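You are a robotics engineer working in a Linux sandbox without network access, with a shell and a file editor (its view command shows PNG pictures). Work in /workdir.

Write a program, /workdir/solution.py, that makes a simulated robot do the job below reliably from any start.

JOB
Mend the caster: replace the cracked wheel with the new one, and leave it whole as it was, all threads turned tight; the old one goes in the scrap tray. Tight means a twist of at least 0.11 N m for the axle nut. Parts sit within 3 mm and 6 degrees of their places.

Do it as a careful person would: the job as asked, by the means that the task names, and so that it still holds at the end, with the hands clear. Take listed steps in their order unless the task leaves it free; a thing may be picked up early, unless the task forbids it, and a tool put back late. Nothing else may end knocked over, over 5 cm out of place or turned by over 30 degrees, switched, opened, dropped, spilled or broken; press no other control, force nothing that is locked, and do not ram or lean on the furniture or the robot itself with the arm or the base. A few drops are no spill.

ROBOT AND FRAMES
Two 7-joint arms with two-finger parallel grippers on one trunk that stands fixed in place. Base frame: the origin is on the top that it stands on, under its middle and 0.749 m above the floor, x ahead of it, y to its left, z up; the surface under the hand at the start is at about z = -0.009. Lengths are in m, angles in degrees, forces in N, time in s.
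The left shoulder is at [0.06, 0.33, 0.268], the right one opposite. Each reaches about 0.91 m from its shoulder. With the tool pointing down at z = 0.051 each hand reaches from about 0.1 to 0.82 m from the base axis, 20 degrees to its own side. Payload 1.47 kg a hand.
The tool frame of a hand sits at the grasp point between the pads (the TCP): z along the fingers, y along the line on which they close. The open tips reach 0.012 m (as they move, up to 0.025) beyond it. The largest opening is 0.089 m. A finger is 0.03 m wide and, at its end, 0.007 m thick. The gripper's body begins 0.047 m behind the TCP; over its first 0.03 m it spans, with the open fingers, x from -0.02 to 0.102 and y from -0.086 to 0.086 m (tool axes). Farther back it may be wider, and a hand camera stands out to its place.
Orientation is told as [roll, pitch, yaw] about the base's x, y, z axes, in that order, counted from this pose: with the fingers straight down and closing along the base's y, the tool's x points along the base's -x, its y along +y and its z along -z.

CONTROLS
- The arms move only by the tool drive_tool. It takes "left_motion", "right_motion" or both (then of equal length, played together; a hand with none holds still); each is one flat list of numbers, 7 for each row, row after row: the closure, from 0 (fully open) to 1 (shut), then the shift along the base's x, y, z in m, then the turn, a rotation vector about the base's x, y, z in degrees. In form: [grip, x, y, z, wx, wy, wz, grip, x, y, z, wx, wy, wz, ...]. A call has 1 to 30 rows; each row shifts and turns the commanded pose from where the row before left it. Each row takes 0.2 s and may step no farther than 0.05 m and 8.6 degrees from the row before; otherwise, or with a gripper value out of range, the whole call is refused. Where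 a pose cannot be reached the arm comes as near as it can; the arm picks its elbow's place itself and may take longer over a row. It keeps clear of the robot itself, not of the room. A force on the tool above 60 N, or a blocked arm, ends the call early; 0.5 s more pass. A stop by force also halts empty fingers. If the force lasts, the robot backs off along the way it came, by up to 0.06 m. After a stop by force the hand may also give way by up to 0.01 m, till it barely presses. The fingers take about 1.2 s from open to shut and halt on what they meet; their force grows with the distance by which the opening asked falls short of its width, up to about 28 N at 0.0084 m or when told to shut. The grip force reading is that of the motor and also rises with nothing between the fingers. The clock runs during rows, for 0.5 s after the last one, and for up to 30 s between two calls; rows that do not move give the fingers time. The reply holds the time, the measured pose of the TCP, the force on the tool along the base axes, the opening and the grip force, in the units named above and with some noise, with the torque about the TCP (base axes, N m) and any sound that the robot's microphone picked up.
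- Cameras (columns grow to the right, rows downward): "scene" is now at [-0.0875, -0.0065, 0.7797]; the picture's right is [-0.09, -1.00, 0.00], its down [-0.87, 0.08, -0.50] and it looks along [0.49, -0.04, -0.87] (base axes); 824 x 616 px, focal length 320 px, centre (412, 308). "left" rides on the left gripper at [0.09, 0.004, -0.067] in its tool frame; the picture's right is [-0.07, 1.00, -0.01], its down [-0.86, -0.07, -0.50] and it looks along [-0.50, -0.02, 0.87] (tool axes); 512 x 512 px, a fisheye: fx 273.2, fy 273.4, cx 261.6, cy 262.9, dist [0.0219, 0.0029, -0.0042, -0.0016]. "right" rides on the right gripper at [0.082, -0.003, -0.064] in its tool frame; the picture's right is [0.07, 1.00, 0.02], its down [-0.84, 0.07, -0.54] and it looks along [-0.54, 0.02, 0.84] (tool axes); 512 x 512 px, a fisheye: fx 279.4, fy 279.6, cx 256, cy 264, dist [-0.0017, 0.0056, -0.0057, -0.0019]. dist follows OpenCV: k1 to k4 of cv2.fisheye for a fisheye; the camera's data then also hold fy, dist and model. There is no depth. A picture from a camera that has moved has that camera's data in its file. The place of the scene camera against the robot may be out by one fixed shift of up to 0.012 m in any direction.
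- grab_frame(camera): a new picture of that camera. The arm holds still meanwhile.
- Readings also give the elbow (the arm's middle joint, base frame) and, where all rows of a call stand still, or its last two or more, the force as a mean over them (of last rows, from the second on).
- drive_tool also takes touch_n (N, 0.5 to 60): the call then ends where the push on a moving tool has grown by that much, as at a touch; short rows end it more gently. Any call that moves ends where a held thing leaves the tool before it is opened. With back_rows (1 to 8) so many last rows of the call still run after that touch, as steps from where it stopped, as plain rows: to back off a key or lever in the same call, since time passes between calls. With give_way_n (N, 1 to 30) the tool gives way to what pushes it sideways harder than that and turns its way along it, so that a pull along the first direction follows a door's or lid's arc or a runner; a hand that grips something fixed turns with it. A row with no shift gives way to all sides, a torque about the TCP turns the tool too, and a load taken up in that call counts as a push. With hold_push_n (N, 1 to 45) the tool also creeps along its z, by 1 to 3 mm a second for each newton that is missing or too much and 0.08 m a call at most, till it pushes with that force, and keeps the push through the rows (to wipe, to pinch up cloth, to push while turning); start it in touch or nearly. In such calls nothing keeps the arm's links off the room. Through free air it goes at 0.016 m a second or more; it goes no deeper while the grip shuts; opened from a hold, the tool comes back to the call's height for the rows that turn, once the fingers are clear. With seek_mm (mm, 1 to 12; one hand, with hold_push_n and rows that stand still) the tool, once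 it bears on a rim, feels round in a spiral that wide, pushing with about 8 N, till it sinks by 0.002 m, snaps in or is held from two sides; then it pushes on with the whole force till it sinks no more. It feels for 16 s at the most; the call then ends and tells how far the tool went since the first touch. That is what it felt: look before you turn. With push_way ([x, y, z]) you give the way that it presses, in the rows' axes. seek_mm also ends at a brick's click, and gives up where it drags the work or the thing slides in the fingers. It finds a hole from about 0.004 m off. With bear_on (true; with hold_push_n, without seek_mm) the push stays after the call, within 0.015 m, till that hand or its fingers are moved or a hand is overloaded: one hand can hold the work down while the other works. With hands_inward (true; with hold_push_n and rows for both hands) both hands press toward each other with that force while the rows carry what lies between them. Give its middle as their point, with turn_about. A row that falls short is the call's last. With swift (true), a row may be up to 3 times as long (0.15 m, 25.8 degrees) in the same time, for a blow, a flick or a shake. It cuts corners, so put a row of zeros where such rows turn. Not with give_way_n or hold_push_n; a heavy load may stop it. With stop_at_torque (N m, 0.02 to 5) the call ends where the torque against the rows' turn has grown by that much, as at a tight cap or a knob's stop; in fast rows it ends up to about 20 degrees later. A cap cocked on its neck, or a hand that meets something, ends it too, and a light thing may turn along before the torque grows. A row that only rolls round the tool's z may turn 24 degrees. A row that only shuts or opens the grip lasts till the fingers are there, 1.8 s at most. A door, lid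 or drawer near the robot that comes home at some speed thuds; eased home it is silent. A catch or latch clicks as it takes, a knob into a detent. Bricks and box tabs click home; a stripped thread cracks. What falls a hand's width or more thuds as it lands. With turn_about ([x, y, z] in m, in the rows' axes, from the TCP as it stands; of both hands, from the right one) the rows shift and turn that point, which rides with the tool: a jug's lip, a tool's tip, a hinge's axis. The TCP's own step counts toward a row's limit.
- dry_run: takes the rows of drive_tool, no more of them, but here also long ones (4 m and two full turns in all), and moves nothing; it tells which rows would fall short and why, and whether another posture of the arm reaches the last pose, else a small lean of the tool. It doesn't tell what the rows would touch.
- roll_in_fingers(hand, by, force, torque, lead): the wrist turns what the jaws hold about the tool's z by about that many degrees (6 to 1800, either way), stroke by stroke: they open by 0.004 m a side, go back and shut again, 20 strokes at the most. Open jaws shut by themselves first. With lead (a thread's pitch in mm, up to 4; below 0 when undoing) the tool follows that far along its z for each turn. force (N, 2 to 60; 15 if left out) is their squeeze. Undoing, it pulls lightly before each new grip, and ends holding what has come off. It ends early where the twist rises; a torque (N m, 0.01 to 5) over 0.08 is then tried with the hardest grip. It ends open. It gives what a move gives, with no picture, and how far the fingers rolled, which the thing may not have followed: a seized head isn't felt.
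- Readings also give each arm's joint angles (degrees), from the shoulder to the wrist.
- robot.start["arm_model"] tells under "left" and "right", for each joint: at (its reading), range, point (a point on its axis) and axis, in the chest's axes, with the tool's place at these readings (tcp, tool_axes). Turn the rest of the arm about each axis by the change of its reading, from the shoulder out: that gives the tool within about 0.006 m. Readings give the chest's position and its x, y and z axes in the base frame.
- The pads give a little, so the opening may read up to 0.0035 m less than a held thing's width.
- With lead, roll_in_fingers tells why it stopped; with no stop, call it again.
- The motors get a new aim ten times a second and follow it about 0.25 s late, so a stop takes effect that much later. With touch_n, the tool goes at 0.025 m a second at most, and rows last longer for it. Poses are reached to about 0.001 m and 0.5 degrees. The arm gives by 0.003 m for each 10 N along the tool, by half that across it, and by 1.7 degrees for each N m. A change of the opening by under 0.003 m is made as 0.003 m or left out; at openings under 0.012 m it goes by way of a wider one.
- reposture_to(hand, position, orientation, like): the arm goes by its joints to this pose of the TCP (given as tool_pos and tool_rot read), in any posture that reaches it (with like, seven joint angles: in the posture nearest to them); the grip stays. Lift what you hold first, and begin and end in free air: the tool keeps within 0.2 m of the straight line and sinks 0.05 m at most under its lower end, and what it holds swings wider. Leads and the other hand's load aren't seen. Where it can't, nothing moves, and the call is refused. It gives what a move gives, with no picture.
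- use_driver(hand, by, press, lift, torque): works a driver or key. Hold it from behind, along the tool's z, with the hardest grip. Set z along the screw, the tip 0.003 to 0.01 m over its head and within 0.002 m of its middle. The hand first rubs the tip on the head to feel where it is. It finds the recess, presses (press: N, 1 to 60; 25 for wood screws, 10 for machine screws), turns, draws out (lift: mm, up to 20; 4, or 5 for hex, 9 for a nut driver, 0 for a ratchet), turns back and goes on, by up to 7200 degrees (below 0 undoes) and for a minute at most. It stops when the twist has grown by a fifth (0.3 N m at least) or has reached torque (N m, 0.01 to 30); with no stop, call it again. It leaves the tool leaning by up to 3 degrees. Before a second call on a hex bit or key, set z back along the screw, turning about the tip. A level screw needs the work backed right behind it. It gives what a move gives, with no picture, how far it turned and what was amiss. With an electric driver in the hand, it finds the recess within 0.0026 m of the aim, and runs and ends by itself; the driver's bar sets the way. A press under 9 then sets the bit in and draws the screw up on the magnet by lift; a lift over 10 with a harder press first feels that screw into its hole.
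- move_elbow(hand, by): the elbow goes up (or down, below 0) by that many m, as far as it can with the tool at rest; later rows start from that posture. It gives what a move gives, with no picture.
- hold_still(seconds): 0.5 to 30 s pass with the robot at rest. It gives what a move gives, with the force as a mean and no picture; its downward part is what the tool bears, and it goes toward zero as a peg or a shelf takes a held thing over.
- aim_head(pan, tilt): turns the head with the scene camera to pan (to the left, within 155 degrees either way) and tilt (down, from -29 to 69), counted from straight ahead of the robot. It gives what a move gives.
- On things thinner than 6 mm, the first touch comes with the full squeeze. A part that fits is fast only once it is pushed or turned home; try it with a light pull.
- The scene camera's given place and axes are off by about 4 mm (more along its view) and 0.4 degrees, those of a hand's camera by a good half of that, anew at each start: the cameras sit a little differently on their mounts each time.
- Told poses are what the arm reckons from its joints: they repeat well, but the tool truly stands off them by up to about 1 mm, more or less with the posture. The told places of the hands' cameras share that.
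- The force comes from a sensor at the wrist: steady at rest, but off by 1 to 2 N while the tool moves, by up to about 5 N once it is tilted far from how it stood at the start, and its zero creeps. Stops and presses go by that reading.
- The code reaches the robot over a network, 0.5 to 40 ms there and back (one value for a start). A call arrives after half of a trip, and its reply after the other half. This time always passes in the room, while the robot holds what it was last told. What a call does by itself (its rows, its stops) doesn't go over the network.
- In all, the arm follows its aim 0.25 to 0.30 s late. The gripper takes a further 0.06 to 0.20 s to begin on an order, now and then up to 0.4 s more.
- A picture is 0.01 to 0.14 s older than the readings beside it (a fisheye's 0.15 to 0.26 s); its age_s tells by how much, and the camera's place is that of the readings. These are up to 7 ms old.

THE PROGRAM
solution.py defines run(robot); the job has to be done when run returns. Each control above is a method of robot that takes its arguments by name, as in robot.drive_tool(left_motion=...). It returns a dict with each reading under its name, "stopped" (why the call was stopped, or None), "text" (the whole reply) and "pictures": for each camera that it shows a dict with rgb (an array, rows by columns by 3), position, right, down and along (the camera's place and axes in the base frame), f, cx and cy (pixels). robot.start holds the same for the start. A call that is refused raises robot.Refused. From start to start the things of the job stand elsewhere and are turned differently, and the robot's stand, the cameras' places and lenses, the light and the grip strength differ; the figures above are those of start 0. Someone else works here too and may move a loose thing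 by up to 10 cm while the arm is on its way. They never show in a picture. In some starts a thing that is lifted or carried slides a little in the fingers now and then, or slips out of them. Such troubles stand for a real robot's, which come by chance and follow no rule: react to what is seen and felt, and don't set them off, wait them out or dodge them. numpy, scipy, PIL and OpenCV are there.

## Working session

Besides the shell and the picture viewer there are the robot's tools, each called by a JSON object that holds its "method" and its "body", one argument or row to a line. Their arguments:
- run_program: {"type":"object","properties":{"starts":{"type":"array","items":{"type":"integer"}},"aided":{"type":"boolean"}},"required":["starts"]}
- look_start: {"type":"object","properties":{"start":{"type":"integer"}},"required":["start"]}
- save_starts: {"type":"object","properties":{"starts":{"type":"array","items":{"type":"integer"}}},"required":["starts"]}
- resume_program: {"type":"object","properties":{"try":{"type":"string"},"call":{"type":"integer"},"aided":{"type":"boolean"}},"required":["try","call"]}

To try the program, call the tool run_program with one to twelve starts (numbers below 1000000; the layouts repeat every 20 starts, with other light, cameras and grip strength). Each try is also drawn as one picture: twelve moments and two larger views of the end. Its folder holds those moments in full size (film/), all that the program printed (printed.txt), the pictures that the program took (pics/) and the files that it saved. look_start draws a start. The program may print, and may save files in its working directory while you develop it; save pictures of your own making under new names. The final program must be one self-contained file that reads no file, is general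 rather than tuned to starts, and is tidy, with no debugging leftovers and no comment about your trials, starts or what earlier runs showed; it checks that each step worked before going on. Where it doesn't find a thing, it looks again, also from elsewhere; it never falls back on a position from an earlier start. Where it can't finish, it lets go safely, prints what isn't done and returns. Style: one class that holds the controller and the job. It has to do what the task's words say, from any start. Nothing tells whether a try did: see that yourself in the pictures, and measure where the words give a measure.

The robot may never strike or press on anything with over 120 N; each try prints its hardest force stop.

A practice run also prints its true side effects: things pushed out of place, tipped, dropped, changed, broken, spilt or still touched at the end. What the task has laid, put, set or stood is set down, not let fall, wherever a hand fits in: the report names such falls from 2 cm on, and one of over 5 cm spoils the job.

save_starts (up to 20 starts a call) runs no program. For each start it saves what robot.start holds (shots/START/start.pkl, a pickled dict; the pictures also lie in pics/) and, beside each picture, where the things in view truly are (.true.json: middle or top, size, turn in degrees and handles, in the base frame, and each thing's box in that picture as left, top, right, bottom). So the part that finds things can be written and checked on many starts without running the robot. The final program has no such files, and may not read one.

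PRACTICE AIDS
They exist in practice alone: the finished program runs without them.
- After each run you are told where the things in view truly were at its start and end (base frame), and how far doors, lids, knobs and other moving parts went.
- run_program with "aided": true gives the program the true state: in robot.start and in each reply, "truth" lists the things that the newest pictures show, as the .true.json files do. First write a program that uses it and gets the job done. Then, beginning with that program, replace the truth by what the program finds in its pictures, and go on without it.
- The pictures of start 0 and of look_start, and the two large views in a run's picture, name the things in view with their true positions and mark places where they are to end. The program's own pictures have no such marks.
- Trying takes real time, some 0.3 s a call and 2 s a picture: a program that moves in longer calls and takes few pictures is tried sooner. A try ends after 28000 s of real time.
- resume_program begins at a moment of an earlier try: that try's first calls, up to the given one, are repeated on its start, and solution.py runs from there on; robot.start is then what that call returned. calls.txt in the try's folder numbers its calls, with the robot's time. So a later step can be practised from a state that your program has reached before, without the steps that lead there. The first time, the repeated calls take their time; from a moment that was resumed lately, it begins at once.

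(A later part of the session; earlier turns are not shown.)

{"method": "run_program", "body": {
  "starts": [340,341,342,344,346,349,350,352,354,358],
  "aided": true
}}

```text
start 340: the program ran to its end; ended at 864 s after 582 calls; force stops 0; side effects: none; picture: runs/054_start340/film.png
truly, at the start (base frame, m): new wheel middle [0.055, -0.145, 0.006], turned 89.0 degrees; thread guard middle [0.264, -0.085, 0.068], turned -86.0 degrees; thick washer middle [0.264, -0.085, 0.085], turned -86.0 degrees; axle nut middle [0.264, -0.085, 0.093], turned -86.0 degrees; axle cap middle [0.264, -0.085, 0.108], turned -86.0 degrees; cracked wheel middle [0.264, -0.085, 0.046], turned -86.0 degrees; scrap top [0.272, 0.121, -0.005], turned -87.0 degrees; caster leaflet middle [0.511, -0.347, 0.123], turned -80.0 degrees; scrap tray middle [0.272, 0.121, 0.009], turned -87.0 degrees; duct tape middle [0.558, 0.083, 0.014], turned -82.0 degrees; washer rest middle [0.253, -0.396, -0.002], turned -27.0 degrees; rubber mallet middle [0.533, 0.447, 0.018], turned -59.0 degrees
truly, at the end (base frame, m): new wheel middle [0.055, -0.145, 0.006], turned 89.0 degrees; wheel bearing middle [0.264, -0.085, 0.062], turned -86.0 degrees; thread guard middle [0.461, 0.168, -0.004], turned -86.0 degrees; axle spacer middle [0.27, -0.256, -0.005], turned -72.0 degrees; thick washer middle [0.45, 0.068, -0.007], turned -88.0 degrees; axle nut middle [0.274, -0.119, 0.058], turned -96.0 degrees; axle cap middle [0.438, 0.004, -0.002], turned -56.0 degrees; cracked wheel middle [0.264, -0.085, 0.046], turned -86.0 degrees; scrap top [0.272, 0.121, -0.005], turned -87.0 degrees; washer rest middle [0.253, -0.396, -0.002], turned -27.0 degrees; caster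 leaflet middle [0.517, -0.346, 0.123], turned -81.0 degrees; scrap tray middle [0.272, 0.121, 0.009], turned -87.0 degrees
nut
Trying again to off: the nut slipped out of the fingers.
Trying again to off: the nut is nowhere to be seen.
s nowhere to be seen")
<run_path>.Lost: the nut is nowhere to be seen

start 341: the program ran to its end; ended at 453 s after 223 calls; force stops 0; side effects: none; picture: runs/054_start341/film.png
truly, at the start (base frame, m): new wheel middle [0.224, -0.172, 0.015], turned 164.0 degrees; thread guard middle [0.307, -0.015, 0.077], turned -94.0 degrees; axle spacer middle [0.307, -0.015, 0.087], turned -94.0 degrees; thick washer middle [0.307, -0.015, 0.094], turned -94.0 degrees; axle nut middle [0.307, -0.015, 0.102], turned -94.0 degrees; axle cap middle [0.307, -0.015, 0.117], turned -94.0 degrees; cracked wheel middle [0.307, -0.015, 0.055], turned -94.0 degrees; scrap top [0.339, 0.185, 0.004], turned -94.0 degrees; scrap tray middle [0.339, 0.185, 0.018], turned -94.0 degrees; duct tape middle [0.631, 0.178, 0.023], turned -81.0 degrees; caster leaflet middle [0.522, -0.348, 0.129], turned -107.0 degrees; rubber mallet middle [0.616, 0.437, 0.027], turned -63.0 degrees
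truly, at the end (base frame, m): new wheel middle [0.224, -0.172, 0.015], turned 164.0 degrees; wheel bearing middle [0.307, -0.015, 0.071], turned -100.0 degrees; thread guard middle [0.166, 0.071, 0.005], turned -125.0 degrees; axle spacer middle [0.53, 0.095, 0.004], turned -126.0 degrees; thick washer middle [0.583, 0.043, 0.001], turned -110.0 degrees; axle nut middle [0.543, -0.001, 0.005], turned -114.0 degrees; axle cap middle [0.503, 0.043, 0.007], turned -94.0 degrees; cracked wheel middle [0.307, -0.016, 0.055], turned -92.0 degrees; scrap top [0.339, 0.185, 0.004], turned -94.0 degrees; duct tape middle [0.631, 0.179, 0.023], turned -81.0 degrees; scrap tray middle [0.339, 0.185, 0.018], turned -94.0 degrees; rubber mallet middle [0.616, 0.437, 0.027], turned -63.0 degrees; caster leaflet middle [0.522, -0.348, 0.129], turned -107.0 degrees
washer
Trying again to off: the washer slipped out of the fingers.
RESULT ok

start 342: the program ran to its end; ended at 470 s after 201 calls; force stops 0; side effects: none; picture: runs/054_start342/film.png
truly, at the start (base frame, m): 
truly, at the end (base frame, m): new wheel middle [0.065, -0.157, 0.008], turned -106.0 degrees; wheel bearing middle [0.339, 0.373, 0.0], turned 119.0 degrees; thread guard middle [0.367, 0.284, -0.002], turned -85.0 degrees; axle spacer middle [0.406, 0.052, -0.003], turned -84.0 degrees; thick washer middle [0.402, 0.138, -0.006], turned -84.0 degrees; axle nut middle [0.458, -0.013, -0.002], turned 48.0 degrees; axle cap middle [0.39, -0.016, 0.0], turned -40.0 degrees; cracked wheel middle [0.223, -0.14, 0.047], turned -84.0 degrees; scrap top [0.22, 0.106, -0.004], turned -81.0 degrees; rubber mallet middle [0.448, 0.364, 0.021], turned -76.0 degrees; scrap tray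 middle [0.22, 0.106, 0.01], turned -81.0 degrees; duct tape middle [0.51, 0.09, 0.017], turned -32.0 degrees
bearing
Trying again to off: the bearing slipped out of the fingers.
RESULT ok

start 344: the program ran to its end; ended at 1037 s after 734 calls; force stops 0; side effects: none; picture: runs/054_start344/film.png
truly, at the start (base frame, m): new wheel middle [0.18, -0.182, 0.014], turned -93.0 degrees; thread guard middle [0.286, -0.129, 0.073], turned -95.0 degrees; thick washer middle [0.286, -0.129, 0.089], turned -95.0 degrees; axle nut middle [0.286, -0.129, 0.097], turned -95.0 degrees; axle cap middle [0.286, -0.129, 0.111], turned -95.0 degrees; cracked wheel middle [0.286, -0.129, 0.052], turned -95.0 degrees; scrap top [0.332, 0.077, 0.003], turned -87.0 degrees; scrap tray middle [0.332, 0.077, 0.015], turned -87.0 degrees; duct tape middle [0.596, 0.052, 0.025], turned -145.0 degrees; rubber mallet middle [0.6, 0.344, 0.028], turned -106.0 degrees; caster leaflet middle [0.469, -0.465, 0.133], turned -93.0 degrees
truly, at the end (base frame, m): new wheel middle [0.18, -0.182, 0.014], turned -93.0 degrees; wheel bearing middle [0.287, -0.129, 0.068], turned -90.0 degrees; axle spacer middle [0.467, -0.061, 0.003], turned -96.0 degrees; thick washer middle [0.191, 0.081, 0.001], turned -180.0 degrees; axle nut middle [0.256, -0.117, 0.064], turned -5.0 degrees; axle cap middle [0.191, 0.012, 0.007], turned -124.0 degrees; cracked wheel middle [0.286, -0.129, 0.052], turned -90.0 degrees; scrap top [0.332, 0.077, 0.003], turned -87.0 degrees; scrap tray middle [0.332, 0.077, 0.015], turned -87.0 degrees; washer rest middle [0.218, -0.467, 0.007], turned -45.0 degrees; caster leaflet middle [0.469, -0.465, 0.133], turned -93.0 degrees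; duct tape middle [0.596, 0.052, 0.025], turned -145.0 degrees
nut
Trying again to off: the nut slipped out of the fingers.
Trying again to off: the nut is nowhere to be seen.
Trying again to take off the washer: the washer slipped out of the fingers.
s nowhere to be seen")
<run_path>.Lost: the nut is nowhere to be seen

start 346: the program ran to its end; ended at 511 s after 235 calls; force stops 0; side effects: none; picture: runs/054_start346/film.png
truly, at the start (base frame, m): new wheel middle [0.317, -0.238, 0.011], turned 97.0 degrees; thread guard middle [0.298, -0.031, 0.074], turned -92.0 degrees; thick washer middle [0.298, -0.031, 0.09], turned -92.0 degrees; axle nut middle [0.298, -0.031, 0.098], turned -92.0 degrees; axle cap middle [0.298, -0.031, 0.114], turned -92.0 degrees; cracked wheel middle [0.298, -0.031, 0.051], turned -92.0 degrees; scrap top [0.33, 0.196, -0.001], turned -96.0 degrees; scrap tray middle [0.33, 0.196, 0.012], turned -96.0 degrees; caster leaflet middle [0.538, -0.297, 0.124], turned -101.0 degrees; duct tape middle [0.63, 0.112, 0.019], turned -66.0 degrees
truly, at the end (base frame, m): new wheel middle [0.317, -0.238, 0.011], turned 97.0 degrees; wheel bearing middle [0.298, -0.031, 0.068], turned -91.0 degrees; thread guard middle [0.166, 0.073, 0.001], turned -121.0 degrees; axle spacer middle [0.521, 0.251, 0.0], turned -178.0 degrees; thick washer middle [0.481, 0.048, -0.003], turned -107.0 degrees; axle nut middle [0.215, -0.181, 0.001], turned 79.0 degrees; axle cap middle [0.158, -0.128, 0.003], turned -91.0 degrees; cracked wheel middle [0.298, -0.031, 0.051], turned -91.0 degrees; scrap top [0.33, 0.196, -0.001], turned -96.0 degrees; scrap tray middle [0.33, 0.196, 0.012], turned -96.0 degrees; rubber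 mallet middle [0.63, 0.428, 0.024], turned -116.0 degrees; duct tape middle [0.63, 0.112, 0.019], turned -66.0 degrees
spacer
Trying again to off: the spacer slipped out of the fingers.
RESULT ok

start 349: the program ran to its end; ended at 491 s after 198 calls; force stops 0; side effects: none; picture: runs/054_start349/film.png
truly, at the start (base frame, m): new wheel middle [0.188, -0.21, 0.014], turned 163.0 degrees; thread guard middle [0.222, -0.054, 0.076], turned -96.0 degrees; axle spacer middle [0.222, -0.054, 0.086], turned -96.0 degrees; thick washer middle [0.222, -0.054, 0.093], turned -96.0 degrees; axle nut middle [0.222, -0.054, 0.101], turned -96.0 degrees; axle cap middle [0.222, -0.054, 0.116], turned -96.0 degrees; cracked wheel middle [0.222, -0.054, 0.054], turned -96.0 degrees; scrap top [0.271, 0.154, 0.003], turned -95.0 degrees; caster leaflet middle [0.475, -0.322, 0.141], turned -103.0 degrees; scrap tray middle [0.271, 0.154, 0.016], turned -95.0 degrees; duct tape middle [0.569, 0.078, 0.025], turned -111.0 degrees; rubber mallet middle [0.569, 0.355, 0.027], turned -70.0 degrees; washer rest middle [0.208, -0.403, 0.006], turned 113.0 degrees
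truly, at the end (base frame, m): new wheel middle [0.188, -0.21, 0.014], turned 163.0 degrees; wheel bearing middle [0.222, -0.054, 0.07], turned -96.0 degrees; thread guard middle [0.418, 0.368, 0.004], turned -94.0 degrees; axle spacer middle [0.436, 0.283, 0.003], turned -97.0 degrees; thick washer middle [0.524, 0.26, 0.001], turned -89.0 degrees; axle nut middle [0.342, 0.309, 0.004], turned -127.0 degrees; axle cap middle [0.453, 0.219, 0.006], turned -125.0 degrees; cracked wheel middle [0.222, -0.054, 0.054], turned -96.0 degrees; scrap top [0.271, 0.154, 0.003], turned -95.0 degrees; rubber mallet middle [0.569, 0.355, 0.027], turned -70.0 degrees; scrap tray middle [0.271, 0.154, 0.016], turned -95.0 degrees; duct tape middle [0.569, 0.078, 0.025], turned -111.0 degrees
washer
Trying again to off: the washer slipped out of the fingers.
RESULT ok

start 350: the program ran to its end; ended at 475 s after 198 calls; force stops 0; side effects: none; picture: runs/054_start350/film.png
truly, at the start (base frame, m): new wheel middle [0.163, -0.093, 0.005], turned 121.0 degrees; thread guard middle [0.278, -0.026, 0.066], turned -93.0 degrees; axle spacer middle [0.278, -0.026, 0.075], turned -93.0 degrees; thick washer middle [0.278, -0.026, 0.082], turned -93.0 degrees; axle nut middle [0.278, -0.026, 0.09], turned -93.0 degrees; axle cap middle [0.278, -0.026, 0.104], turned -93.0 degrees; cracked wheel middle [0.278, -0.026, 0.044], turned -93.0 degrees; scrap top [0.315, 0.183, -0.005], turned -101.0 degrees; rubber mallet middle [0.611, 0.403, 0.019], turned -85.0 degrees; duct tape middle [0.612, 0.119, 0.014], turned -124.0 degrees; scrap tray middle [0.315, 0.183, 0.009], turned -101.0 degrees; caster leaflet middle [0.468, -0.296, 0.119], turned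 -101.0 degrees
truly, at the end (base frame, m): new wheel middle [0.163, -0.093, 0.005], turned 121.0 degrees; wheel bearing middle [0.278, -0.026, 0.06], turned -99.0 degrees; thread guard middle [0.509, 0.197, -0.004], turned -100.0 degrees; axle spacer middle [0.478, 0.112, -0.005], turned -110.0 degrees; thick washer middle [0.459, 0.051, -0.008], turned -79.0 degrees; axle nut middle [0.543, 0.044, -0.004], turned 172.0 degrees; axle cap middle [0.259, -0.197, -0.002], turned -93.0 degrees; cracked wheel middle [0.278, -0.026, 0.044], turned -98.0 degrees; scrap top [0.315, 0.183, -0.005], turned -101.0 degrees; duct tape middle [0.612, 0.119, 0.014], turned -124.0 degrees; scrap tray middle [0.315, 0.183, 0.009], turned -101.0 degrees; rubber mallet middle [0.611, 0.403, 0.019], turned -85.0 degrees; caster leaflet middle [0.468, -0.296, 0.119], turned -101.0 degrees
nut
Trying again to off: the nut slipped out of the fingers.
RESULT ok

start 352: the program ran to its end; ended at 754 s after 445 calls; force stops 0; side effects: none; picture: runs/054_start352/film.png
truly, at the start (base frame, m): 
truly, at the end (base frame, m): new wheel middle [0.209, -0.223, 0.009], turned 61.0 degrees; wheel bearing middle [0.286, -0.032, 0.065], turned -94.0 degrees; thread guard middle [0.586, 0.024, -0.001], turned -83.0 degrees; axle spacer middle [0.497, 0.128, -0.002], turned 45.0 degrees; thick washer middle [0.507, 0.002, -0.005], turned -70.0 degrees; axle nut middle [0.459, 0.064, -0.001], turned -116.0 degrees; axle cap middle [0.139, -0.117, 0.001], turned -82.0 degrees; cracked wheel middle [0.286, -0.033, 0.048], turned -92.0 degrees; scrap top [0.298, 0.19, -0.003], turned -84.0 degrees; scrap tray middle [0.298, 0.19, 0.01], turned -84.0 degrees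; duct tape middle [0.594, 0.15, 0.016], turned -85.0 degrees; rubber mallet middle [0.524, 0.495, 0.022], turned -66.0 degrees
spacer
Trying again to off: the spacer slipped out of the fingers.
Trying again to off: the spacer is nowhere to be seen.
RESULT ok

start 354: the program ran to its end; ended at 754 s after 429 calls; force stops 0; side effects: none; picture: runs/054_start354/film.png
truly, at the start (base frame, m): new wheel middle [0.28, -0.157, 0.006], turned 173.0 degrees; thread guard middle [0.302, -0.02, 0.07], turned -87.0 degrees; thick washer middle [0.302, -0.02, 0.087], turned -87.0 degrees; axle nut middle [0.302, -0.02, 0.095], turned -87.0 degrees; axle cap middle [0.302, -0.02, 0.11], turned -87.0 degrees; cracked wheel middle [0.302, -0.02, 0.047], turned -87.0 degrees; scrap top [0.318, 0.207, -0.005], turned -86.0 degrees; caster leaflet middle [0.579, -0.172, 0.131], turned -94.0 degrees; scrap tray middle [0.318, 0.207, 0.009], turned -86.0 degrees; duct tape middle [0.601, 0.199, 0.013], turned -42.0 degrees
truly, at the end (base frame, m): new wheel middle [0.28, -0.157, 0.006], turned 173.0 degrees; wheel bearing middle [0.302, -0.02, 0.064], turned -84.0 degrees; thread guard middle [0.49, 0.354, -0.003], turned -118.0 degrees; thick washer middle [0.167, 0.071, -0.007], turned -120.0 degrees; axle nut middle [0.277, -0.283, -0.004], turned 102.0 degrees; axle cap middle [0.155, -0.105, -0.001], turned -87.0 degrees; cracked wheel middle [0.302, -0.02, 0.047], turned -86.0 degrees; washer rest middle [0.352, -0.36, -0.001], turned -70.0 degrees; caster leaflet middle [0.579, -0.172, 0.131], turned -94.0 degrees; scrap tray middle [0.318, 0.207, 0.009], turned -86.0 degrees
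nut
Trying again to off: the nut slipped out of the fingers.
Trying again to off: the nut is nowhere to be seen.
RESULT ok

start 358: the program ran to its end; ended at 998 s after 642 calls; force stops 0; side effects: none; picture: runs/054_start358/film.png
truly, at the start (base frame, m): new wheel middle [0.236, -0.302, 0.009], turned -49.0 degrees; thread guard middle [0.264, -0.105, 0.069], turned -94.0 degrees; thick washer middle [0.264, -0.105, 0.085], turned -94.0 degrees; axle nut middle [0.264, -0.105, 0.093], turned -94.0 degrees; axle cap middle [0.264, -0.105, 0.107], turned -94.0 degrees; cracked wheel middle [0.264, -0.105, 0.048], turned -94.0 degrees; scrap top [0.304, 0.126, -0.002], turned -94.0 degrees; caster leaflet middle [0.494, -0.38, 0.122], turned -108.0 degrees; scrap tray middle [0.304, 0.126, 0.011], turned -94.0 degrees; duct tape middle [0.63, 0.099, 0.02], turned -66.0 degrees; rubber mallet middle [0.606, 0.336, 0.021], turned -86.0 degrees
truly, at the end (base frame, m): new wheel middle [0.236, -0.302, 0.009], turned -49.0 degrees; wheel bearing middle [0.284, -0.077, 0.065], turned -177.0 degrees; axle spacer middle [0.162, 0.068, -0.001], turned -126.0 degrees; thick washer middle [0.355, 0.294, -0.004], turned -95.0 degrees; axle cap middle [0.43, -0.021, 0.002], turned -94.0 degrees; cracked wheel middle [0.264, -0.104, 0.048], turned -95.0 degrees; scrap top [0.304, 0.126, -0.002], turned -94.0 degrees; caster leaflet middle [0.494, -0.38, 0.122], turned -108.0 degrees; washer rest middle [0.238, -0.487, 0.002], turned -88.0 degrees; scrap tray middle [0.304, 0.126, 0.011], turned -94.0 degrees
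bearing
Trying again to off: the bearing slipped out of the fingers.
Trying again to off: the bearing is nowhere to be seen.
where to be seen")
<run_path>.Lost: the bearing is nowhere to be seen
```

```bash
cd /workdir && wc -l sol.py sol_v8.py && diff sol_v8.py sol.py
```

```text
  1274 sol.py
  1240 sol_v8.py
  2514 total
24a25,26
> HOLLOW_MIDDLE = 0.029  # radii of the ring-shaped hollow between a wheel's hub and its rim
> HOLLOW_EDGE = 0.045
45a48,51
> def direction(vector):
>     return np.degrees(np.arctan2(vector[1], vector[0]))
> 
> 
389a396
>         self.held_gap = 0.0
403a411
>         self.new_stack = [self.new_wheel, *self.small_parts[::-1]]
412c420
<         steps += [(f"fit the {part.name}", self.fit, part) for part in [self.new_wheel, *self.small_parts[::-1]]]
---
>         steps += [(f"fit the {part.name}", self.fit, part) for part in self.new_stack]
447a456,457
>         if isinstance(mishap, Lost) and distance(part.place, self.axis) < 0.1:
>             self.bare_wheel()
502c512
<         if not self.grip_on_axle(part):
---
>         if not any(self.grip_on_axle(part, turn) for turn in (0, 90, 45)):
523a534,536
>         for lower in self.new_stack[:self.new_stack.index(part)]:
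>             if lower.place is not None:
>                 self.insist(f"fit the {lower.name}", self.fit, lower)
740a754,756
>             if distance(part.place, self.axis) < HOLLOW_EDGE and self.guard.place is None:
>                 self.bare_wheel()
>                 continue
749,750c765,768
<     def grip_stray(self, part, middle, axis, tried):
<         """Tries to take a part across its level diameter, with a yaw not yet tried.
---
>     def bare_wheel(self):
>         """Takes off the guard and what sits on it, which hide the wheel's hollow and bar the way into it."""
>         for part in self.small_parts[:-1]:
>             self.insist(f"take off the {part.name}", self.take_off, part)
752c770,773
<         Gives the angle by which the part's axis leans toward the -x of the tool, which is left upright.
---
>     def stray_approach(self, part, middle, axis, tried):
>         """The yaws, the lean, the point to aim at and the shift along the tool's x with which to take a stray part.
> 
>         The pads go across its level diameter; into the hollow of a wheel only the corners of leaning fingers fit.
754c775,781
<         tilt, toward = np.degrees([np.arccos(np.clip(axis[2], -1, 1)), np.arctan2(axis[1], axis[0])])
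---
>         for wheel in (self.old_wheel, self.new_wheel) if part.radius < 0.02 else ():
>             hub = self.axis if wheel.place is None else wheel.place
>             if distance(middle, hub) < HOLLOW_EDGE:
>                 outward = direction(middle - hub)
>                 yaws = [outward] if wheel.place is None else [outward, outward + 180]
>                 return yaws, 45, hub + HOLLOW_MIDDLE * self.size * heading(outward), 0.012
>         tilt, toward = np.degrees(np.arccos(np.clip(axis[2], -1, 1))), direction(axis)
756c783
<         yaws = self.roomy_yaws(middle[:2], np.arange(0, 360, 15) if flat else toward + np.array([0, 180]))
---
>         yaws = self.roomy_yaws(middle, np.arange(0, 360, 15) if flat else toward + np.array([0, 180]))
760c787,797
<         self.travel(middle[:2], middle[2] + 0.02, yaws, self.gap_for(part))
---
>         if part.is_wheel:
>             return yaws, None, middle, 0
>         return yaws, -15 * (part is self.cap and tilt > 150), middle, 0.008 * (part is not self.guard and tilt > 30)
> 
>     def grip_stray(self, part, middle, axis, tried):
>         """Tries to take a part however it lies, with a yaw not yet tried.
> 
>         Gives the angle by which the part's axis leans toward the -x of the tool, which is left upright.
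>         """
>         yaws, lean, target, off_centre = self.stray_approach(part, middle[:2], axis, tried)
>         self.travel(target, middle[2] + 0.02, yaws, self.gap_for(part) - 0.007 * (lean == 45), lean or 0)
763c800
<         half_height = part.half_height(axis) * self.size
---
>         half_height, depth = part.half_height(axis) * self.size, 0.008
765,768c802
<             lean, off_centre, depth = np.clip(slant, -30, 45), 0, 0
<         else:
<             lean = -15 if part is self.cap and tilt > 150 else 0
<             off_centre, depth = 0.008 * (part is not self.guard and tilt > 30), 0.008
---
>             lean, depth = np.clip(slant, -30, 45), 0
770c804
<         self.move(middle[:2] + (off_centre - 0.025 * heading(lean)[1]) * tool_axes(self.yaw)[0])
---
>         self.move(target + (off_centre - 0.025 * heading(lean)[1]) * tool_axes(self.yaw)[0])
773,774c807,808
<         if self.aim[2] - tip_reach(part.width) < middle[2] + half_height:
<             self.clasp(part, middle[:2], middle[2] - half_height)
---
>         if self.aim[2] - tip_reach(part.width) - 0.004 * (lean == 45) < middle[2] + half_height:
>             self.clasp(part, middle[:2], middle[2] - half_height, lean == 45)
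1011,1012c1045,1046
<     def clasp(self, part, middle, foot):
<         """Shuts the fingers; tells whether they hold something of the part's width."""
---
>     def clasp(self, part, middle, foot, any_way=False):
>         """Shuts the fingers; tells whether they hold something of the part's width, or of its height if any way."""
1014c1048,1049
<         if abs(self.gap - part.width * self.size) > 0.003:
---
>         least = part.height if any_way else part.width
>         if not least * self.size - 0.003 < self.gap < part.width * self.size + 0.003:
1017c1052
<         self.held, self.hang = part, self.tcp[2] - foot
---
>         self.held, self.hang, self.held_gap = part, self.tcp[2] - foot, min(self.gap, part.width * self.size)
1064,1065c1099
<         x, y = place[:2] - SHOULDER[self.hand]
<         return np.degrees(np.arctan2(y, x))
---
>         return direction(place[:2] - SHOULDER[self.hand])
1088c1122
<         if part and self.gap < part.width * self.size - 0.005:
---
>         if part and self.gap < self.held_gap - 0.005:
```

```bash
cd /workdir && sed -n 1,420p sol.py
```

```text
"""Mends a caster that is clamped to the table with its axle upright.

One hand takes cap, nut, washer, spacer, guard and bearing off the axle and sets them down on free spots of the table,
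lays the cracked wheel in the scrap tray, and builds the stack up again on the new wheel. The cameras say where things
lie; heights and the line of the axle are felt. Lengths are in metres, angles in degrees, forces in newtons.
"""
from dataclasses import dataclass
from typing import Callable, Optional

import cv2
import numpy as np
from scipy import ndimage

SHOULDER = {"left": np.array([0.06, 0.33]), "right": np.array([0.06, -0.33])}
SIDE = {"left": 1, "right": -1}
OTHER = {"left": "right", "right": "left"}
FULL_GAP = 0.089
LEAST_REACH = 0.2
FULL_REACH = 0.722
AXLE_TOP = 0.117
CAP_TOP = 0.124
MAP_CELL = 0.004
ATTEMPTS = 6
SEAT_TOLERANCE = 0.0015
HOLLOW_MIDDLE = 0.029  # radii of the ring-shaped hollow between a wheel's hub and its rim
HOLLOW_EDGE = 0.045
TRAY_RIM = 0.035
TRAY_FLOOR = 0.004
NUT_PITCH_MM = 1.5
NUT_TORQUE = 0.19
SAFE_STEP = 0.01  # up or down in one row, short enough for a stop by force to come in time
MOST_LEAN = 60  # of a tool whose tips are at the table
BODY_OUTLINE = np.array([(x, side * y) for side in (-1, 1)
                         for x, y in ((-0.03, 0.03), (-0.03, 0.086), (0.03, 0.086), (0.065, 0.04), (0.105, 0.03))])
FINGER_OUTLINE = np.array([(x, y) for x in (-0.01, 0.022) for y in (-0.04, -0.02, 0.02, 0.04)])
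LEANING_OUTLINE = np.array([(x, y) for x in (-0.05, -0.08, -0.12, -0.2, -0.28) for y in (-0.05, 0, 0.05)])
UP = np.array([0.0, 0.0, 1.0])


def wrap(angle):
    return (angle + 180) % 360 - 180


def heading(angle):
    return np.array([np.cos(np.radians(angle)), np.sin(np.radians(angle))])


def direction(vector):
    return np.degrees(np.arctan2(vector[1], vector[0]))


def tool_axes(yaw):
    """The x and y axes, as rows, of a tool that points straight down."""
    return np.array([-heading(yaw), heading(yaw + 90)])


def distance(a, b):
    return np.linalg.norm(np.asarray(a) - b, axis=-1)


def nearest(points, target):
    return points[np.argmin(distance(points, target))]


def unit(vectors):
    return vectors / np.maximum(distance(vectors, 0), 1e-9)[..., None]


def tip_reach(gap):
    """How far the finger tips stand out beyond the TCP at this opening."""
    return np.interp(gap, [0, 0.017, 0.027, 0.04, 0.055, 0.07, 0.089],
                     [0.0239, 0.0248, 0.0247, 0.0237, 0.0218, 0.0184, 0.012])


def ramp(value, zero, one):
    return np.clip((value - zero) / (one - zero), 0, 1)


def red(r, g, b):
    return ramp((r - np.maximum(g, b)) / (r + 20), 0.25, 0.45)


def blue(r, g, b):
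    return ramp((b - r) / (b + 20), 0.2, 0.35)


def brass(r, g, b):
    return ramp((np.minimum(r, g) - b) / (r + 20), 0.1, 0.2)


def yellow(r, g, b):
    return ramp((np.minimum(r, g) - b) / (r + 20), 0.25, 0.35)


def grey(r, g, b):
    return ramp(abs(r - b) / (np.maximum(r, b) + 20), 0.4, 0.25)


def black(r, g, b):
    value = np.maximum(np.maximum(r, g), b)
    return ramp(value / (np.median(value) + 1), 0.9, 0.6) * (1 - red(r, g, b)) * (1 - blue(r, g, b))


def channels(colours):
    return np.moveaxis(colours, -1, 0)


def project(picture, points):
    """Pixel columns and rows of base-frame points, and whether they lie in the picture."""
    rays = points - picture["position"]
    x, y, z = (rays @ np.asarray(picture[axis]) for axis in ("right", "down", "along"))
    off_axis = np.maximum(np.hypot(x, y), 1e-9)
    angle = np.arctan2(off_axis, z)
    if picture.get("model") == "fisheye":
        scale = angle * np.polyval([*picture["dist"][::-1], 1], angle ** 2) / off_axis
    else:
        scale = 1 / np.maximum(z, 1e-6)
    cols = picture["cx"] + picture["f"] * scale * x
    rows = picture["cy"] + picture.get("fy", picture["f"]) * scale * y
    height, width = picture["rgb"].shape[:2]
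    return cols, rows, (angle < 1.02) & (cols > 1) & (cols < width - 2) & (rows > 1) & (rows < height - 2)


def square_grid(centre, half, cell):
    steps = np.arange(-round(half / cell), round(half / cell) + 1) * cell
    return np.stack(np.meshgrid(centre[0] + steps, centre[1] + steps, indexing="ij"), axis=-1)


def plan_view(picture, grid, z):
    """The picture's colours on a level grid at height z, and which cells it shows."""
    cols, rows, seen = project(picture, np.dstack([grid, np.full(grid.shape[:2], z)]))
    colours = cv2.remap(picture["rgb"].astype(np.float32), cols.astype(np.float32), rows.astype(np.float32),
                        cv2.INTER_LINEAR, borderMode=cv2.BORDER_REPLICATE)
    return colours, seen


def correlate(values, kernel):
    return cv2.filter2D(values.astype(np.float32), -1, kernel.astype(np.float32), borderType=cv2.BORDER_CONSTANT)


def ring_mean(values, inner, outer):
    """Mean of the values over a ring round each cell; the radii are in cells."""
    radius = distance(square_grid((0, 0), outer + 1, 1), 0)
    ring = (radius >= inner) & (radius <= outer)
    return correlate(values, ring / ring.sum())


def gradients(colours):
    """The gradient of each colour channel as a complex number."""
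    along_x, along_y = np.gradient(cv2.GaussianBlur(np.sqrt(colours + 4), (0, 0), 1.2), axis=(0, 1))
    return along_x + 1j * along_y


def edge_field(colours):
    """Edges as complex numbers: 1 long where they are clear, and at twice the angle of the gradient."""
    slopes = gradients(colours)
    return (slopes ** 2).sum(-1) / ((abs(slopes) ** 2).sum(-1) + 0.03)


def circle_fits(colours, seen, radii):
    """For each radius (in cells) and each cell, how far edges run along that circle round it; 1 is all the way."""
    edges = seen * edge_field(colours)
    offsets = square_grid((0, 0), max(radii) + 3, 1) @ [1, 1j]
    for radius in radii:
        weights = np.exp(-(abs(offsets) - radius) ** 2)
        kernel = weights / weights.sum() * np.exp(2j * np.angle(offsets))
        yield correlate(edges.real, kernel.real) + correlate(edges.imag, kernel.imag)


def peak(score, grid):
    index = np.unravel_index(np.argmax(score), score.shape)
    return grid[index].copy(), float(score[index])


@dataclass(eq=False)
class Part:
    """A part of the stack, with the measures that it has on a caster of nominal size."""
    name: str
    width: float  # where the fingers take it
    radius: float
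    height: float
    seat: float  # of its foot above the table when it is on the axle
    grip: float  # of the finger tips above its foot
    colour: Callable
    circles: dict  # radii of its round edges, by their height above its foot
    slack: float = 0.002  # how far above its seat it may come to rest when it is merely slipped on
    hollow: tuple = ()  # radii of the edges that show only when it lies upside down
    place: Optional[np.ndarray] = None  # where it was last seen or left, when off the axle

    @property
    def is_wheel(self):
        return "wheel" in self.name

    def half_height(self, axes):
        """From its middle down to its lowest point, for any directions of its axis."""
        upright = np.minimum(abs(axes[..., 2]), 1)
        return upright * self.height / 2 + np.sqrt(1 - upright ** 2) * self.radius


def make_parts():
    """The parts of the stack from the top down, and then the new wheel."""
    wheel_circles = {0.031: (0.0139, 0.019, 0.045, 0.049), 0.016: (0.06,)}
    bearing_circles = {0.0155: (0.0053, 0.0081, 0.0113, 0.0136)}
    cap_circles = {0.0156: (0.0096,), 0: (0.0096,)}
    return [Part("cap", 0.0192, 0.0096, 0.0156, 0.1084, 0.002, black, cap_circles, slack=0.0035, hollow=(0.005,)),
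            Part("nut", 0.0174, 0.009, 0.0105, 0.096, 0.001, grey, {0.0105: (0.0048, 0.0088)}, slack=0.016),
            Part("washer", 0.0265, 0.0133, 0.004, 0.0912, 0.0004, brass, {0.004: (0.0053, 0.0134)}),
            Part("spacer", 0.018, 0.009, 0.0087, 0.0825, 0.001, grey, {0.0087: (0.0051, 0.0092)}),
            Part("guard", 0.054, 0.027, 0.0115, 0.071, 0.0015, red, {0.0115: (0.005, 0.027)}, hollow=(0.0235,)),
            Part("bearing", 0.0265, 0.0133, 0.0155, 0.0635, 0.0082, grey, bearing_circles, slack=0.0085),
            Part("cracked wheel", 0.038, 0.06, 0.031, 0.039, 0.022, grey, wheel_circles),
            Part("new wheel", 0.038, 0.06, 0.031, 0.039, 0.022, blue, wheel_circles)]


def arc(radius, z, start, end, count):
    return np.column_stack([radius * heading(np.linspace(start, end, count)).T, np.full(count, z)])


def pose_judge(picture, part, size):
    """A function that tells how well the part fits the picture, from 0 to 1, for many middles and axes at once."""
    colours = cv2.resize(picture["rgb"], None, fx=2, fy=2, interpolation=cv2.INTER_CUBIC).astype(np.float32)
    edges, tint = edge_field(colours), part.colour(*channels(cv2.blur(colours, (5, 5))))
    hexagonal = part.name == "nut"
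    radius, corners = (part.width / np.sqrt(3), 4) if hexagonal else (part.radius, 9)
    rim = min(part.height / 2, 0.008)
    far, near = arc(radius, -rim, 0, 180, corners), arc(radius, rim, 180, 360, corners)
    sides = [np.linspace(corner, corner + 2 * rim * UP, 4) for corner in (far if hexagonal else far[[0, -1]])]
    face_radii = [inner for inner in part.circles[part.height] if inner < 0.9 * part.radius]

    def pixels(points):
        cols, rows, seen = project(picture, points)
        return (2 * rows + 1 + 1j * (2 * cols + 1)) * seen

    def read(values, spots):
        return values[spots.real.astype(int), spots.imag.astype(int)]

    def log_fit(lines):
        spots = pixels(lines)
        steps = np.diff(spots) + 1e-6
        fits = -(read(edges, spots[:, 1:] - steps / 2) * np.conj(steps) ** 2).real / abs(steps)
        return np.log(np.maximum(fits.sum(1) / abs(steps).sum(1), 0.1))

    def judge(middles, axes, more_radii=()):
        sight = unit(picture["position"] - middles)
        facing = (axes * sight).sum(-1)
        front = axes * np.sign(facing)[:, None]
        across = unit(np.cross(front, sight))
        if hexagonal:
            level = unit(np.cross(UP, front))
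            plane = np.stack([level, np.cross(front, level)])
            angle = np.degrees(np.arctan2(*(plane * across).sum(-1)[::-1]))
            across = (plane * heading(60 * np.round(angle / 60))[..., None]).sum(0)
        frames = np.stack([across, np.cross(across, front), front], 1) * size
        faces = [arc(inner, part.height / 2, 0, 360, 13) for inner in (*face_radii, *more_radii)]
        weights = [np.full(len(axes), 0.3)] * 2 + [0.2 * (1 - facing ** 4)] * len(sides) + [abs(facing)] * len(faces)
        fits = [log_fit(middles[:, None] + line @ frames) for line in (far, near, *sides, *faces)]
        body = pixels(middles[:, None] + arc(0.72 * part.radius, 0.3 * rim, 0, 300, 6) @ frames)
        return np.exp(np.average(fits, 0, weights)) * ramp(read(tint, body).mean(1), 0, 0.6)

    return judge


def best_pose(judges, likelihood, middles, axes, eye):
    """Sifts guesses at a pose by the first picture, taken from eye, and improves the best by all the pictures."""
    random = np.random.default_rng(0)
    scores = judges[0](middles, axes) * likelihood(middles, axes)
    for stage, keep in enumerate((1500, 500, 150, 50, 20, 8, 4, 1)):
        best, count = np.argsort(-scores)[:keep], int(300 / keep ** 0.35)
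        noise = random.normal(size=(3, keep, count, 3)) * np.linspace(0, 1.5 * 0.7 ** stage, count)[:, None]
        middles = middles[best, None] + 0.0015 * noise[0] + 0.025 * noise[1, ..., :1] * unit(eye - middles[best, None])
        poses = middles.reshape(-1, 3), unit(axes[best, None] + 0.3 * noise[2]).reshape(-1, 3)
        scores = np.prod([judge(*poses) for judge in judges], 0) ** (1 / len(judges)) * likelihood(*poses)
        winners = scores.reshape(keep, count).argmax(1) + count * np.arange(keep)
        middles, axes, scores = poses[0][winners], poses[1][winners], scores[winners]
    return middles[0], axes[0], scores[0]


def map_grid(cell):
    return square_grid((0.25, 0), 0.72, cell)


def find_caster(picture, table):
    """The axle in a scene picture: a red guard on a dark wheel."""
    cell = 0.002
    grid = map_grid(cell)
    colours, seen = plan_view(picture, grid, table + 0.078)
    guard = ring_mean(red(*channels(colours)) * seen, 0.012 / cell, 0.027 / cell)
    wheel = ring_mean(black(*channels(colours)) * seen, 0.029 / cell, 0.055 / cell)
    place, score = peak(guard * wheel, grid)
    return place if score > 0.25 else None


def find_new_wheel(picture, table):
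    """The new wheel in a scene picture: a blue disc on the table."""
    cell = 0.002
    grid = map_grid(cell)
    colours, seen = plan_view(picture, grid, table + 0.028)
    disc = blue(*channels(colours)) * seen
    place, score = peak(ring_mean(disc, 0, 0.046 / cell) - ring_mean(disc, 0.05 / cell, 0.07 / cell), grid)
    return place if score > 0.45 else None


def find_tray(picture, table):
    """The middle of the scrap tray in a scene picture: a yellow square."""
    cell = 0.002
    grid = map_grid(cell)
    colours, seen = plan_view(picture, grid, table + 0.8 * TRAY_RIM)
    colours = cv2.GaussianBlur(colours, (0, 0), 1)
    r, g, b = channels(colours)
    yellowness = (np.minimum(r, g) - b) * seen
    rough, strength = peak(ring_mean(yellowness, 0, 0.07 / cell), grid)
    away = distance(grid, rough)
    tints = np.dstack([colours / (colours.sum(-1, keepdims=True) + 30), 0.15 * yellowness / max(strength, 1)])
    inside, outside = np.median(tints[away < 0.07], 0), np.median(tints[(away > 0.14) & (away < 0.2)], 0)
    mask = distance(tints, inside) < np.minimum(distance(tints, outside), distance(inside, outside))
    mask = ndimage.binary_fill_holes(ndimage.binary_closing(mask & (away < 0.17), iterations=2))
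    labels, count = ndimage.label(ndimage.binary_opening(mask, iterations=4))
    if count == 0:
        return None
    largest = labels == 1 + np.argmax(np.bincount(labels.ravel())[1:])
    middle, sides, _ = cv2.minAreaRect((grid[largest] * 1000).astype(np.float32))
    return np.array(middle) / 1000 if 145 < min(sides) and max(sides) < 235 else None


def find_clutter(picture, table):
    """The map cells in which a scene picture shows anything but the bare table."""
    grid = map_grid(MAP_CELL)
    colours, seen = plan_view(picture, grid, table)
    r, g, b = channels(np.log(cv2.GaussianBlur(colours, (0, 0), 0.8) + 12))
    tints = np.dstack([r - g, g - b, (r + g + b) / 3])
    ahead = seen & (abs(grid[..., 0] - 0.225) < 0.275) & (abs(grid[..., 1]) < 0.6)
    mean, spread = np.median(tints[ahead], 0), np.diag([0.03, 0.05, 0.15]) ** 2
    for _ in range(4):
        unlike = np.sqrt(np.einsum("...i,ij,...j", tints - mean, np.linalg.inv(spread), tints - mean))
        wood = tints[ahead & (unlike <= max(3, np.percentile(unlike[ahead], 10)))]
        mean, spread = wood.mean(0), np.cov(wood.T) + np.diag([0.01, 0.015, 0.03]) ** 2
    return ndimage.binary_opening((unlike > 4.5) | ~seen, np.ones((2, 2)))


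def room_map(obstacles):
    """For each map cell, the distance to the nearest obstacle."""
    return ndimage.distance_transform_edt(~obstacles) * MAP_CELL


def read_map(values, points):
    cells = (np.atleast_2d(points) - map_grid(0.72)[0, 0]) / MAP_CELL
    return ndimage.map_coordinates(values, cells.T, order=1, mode="nearest")


def reach_margin(hand, places):
    """How far the worst of the places lies within the ring of the table that this arm reaches."""
    radii = distance(places, SHOULDER[hand])
    return min(radii.min() - LEAST_REACH, FULL_REACH - radii.max())


def upright_joints(hand, azimuth, radius, z):
    """Joint angles of an arm that lies in one upright plane, elbow up and tool down."""
    out, up = radius - 0.076, z - 0.021
    upper, upper_bend = np.hypot(0.0525, 0.293), np.arctan2(0.0525, 0.293)
    fore, fore_bend = np.hypot(0.0775, 0.3425), np.arctan2(0.0775, 0.3425)
    bend = np.arccos((out ** 2 + up ** 2 - upper ** 2 - fore ** 2) / (2 * upper * fore))
    lean = np.arctan2(out, up) - np.arctan2(fore * np.sin(bend), upper + fore * np.cos(bend))
    shoulder, elbow = np.degrees([lean - upper_bend, bend + upper_bend + fore_bend])
    return [-SIDE[hand] * azimuth, shoulder, 0, elbow, 0, 180 - shoulder - elbow, 0]


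def floats(values):
    return [float(value) for value in np.ravel(values)]


class Trouble(Exception):
    """A step did not work."""


class NotSeen(Trouble):
    """The pictures do not show the part."""


class Lost(Trouble):
    """The part is nowhere to be found, or lies where the fingers do not get it."""


class OutOfReach(Trouble):
    """The working arm cannot get there."""


class CasterRepair:
    def __init__(self, robot):
        self.robot = robot
        self.reply = robot.start
        self.worker = "left"  # the arm that does the job
        self.hand = self.worker  # the arm in use
        self.aim = self.tcp  # the commanded place of the TCP
        self.opening = FULL_GAP  # the commanded opening
        self.held = None
        self.held_gap = 0.0
        self.hang = 0.0  # from the TCP down to the foot of the held part
        self.offset = 0.0  # from the TCP to the middle of the held part, along the tool's x
        self.table = -0.005
        self.size = 1.0  # of this caster against the nominal one
        self.axis = None
        self.work_yaw = 0.0
        self.tray = None
        self.clutter = None  # map of what stood on the table at the start
        self.head_room = None  # map of the distances to tall things
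        self.scene_error = np.zeros(2)
        self.camera_errors = {"left": [], "right": []}  # in the tool's axes
        self.parts = make_parts()
        *self.small_parts, self.old_wheel, self.new_wheel = self.parts
        self.cap, self.nut, _, _, self.guard, self.bearing = self.small_parts
        self.new_stack = [self.new_wheel, *self.small_parts[::-1]]

    # ------------------------------------------------------------------ the job

    def run(self):
        steps = [("find the caster, the new wheel and the tray", self.survey, None),
                 ("measure the caster", self.measure_caster, None)]
        steps += [(f"take off the {part.name}", self.take_off, part) for part in self.small_parts]
        steps += [("lay the cracked wheel in the scrap tray", self.scrap, self.old_wheel)]
        steps += [(f"fit the {part.name}", self.fit, part) for part in self.new_stack]
```

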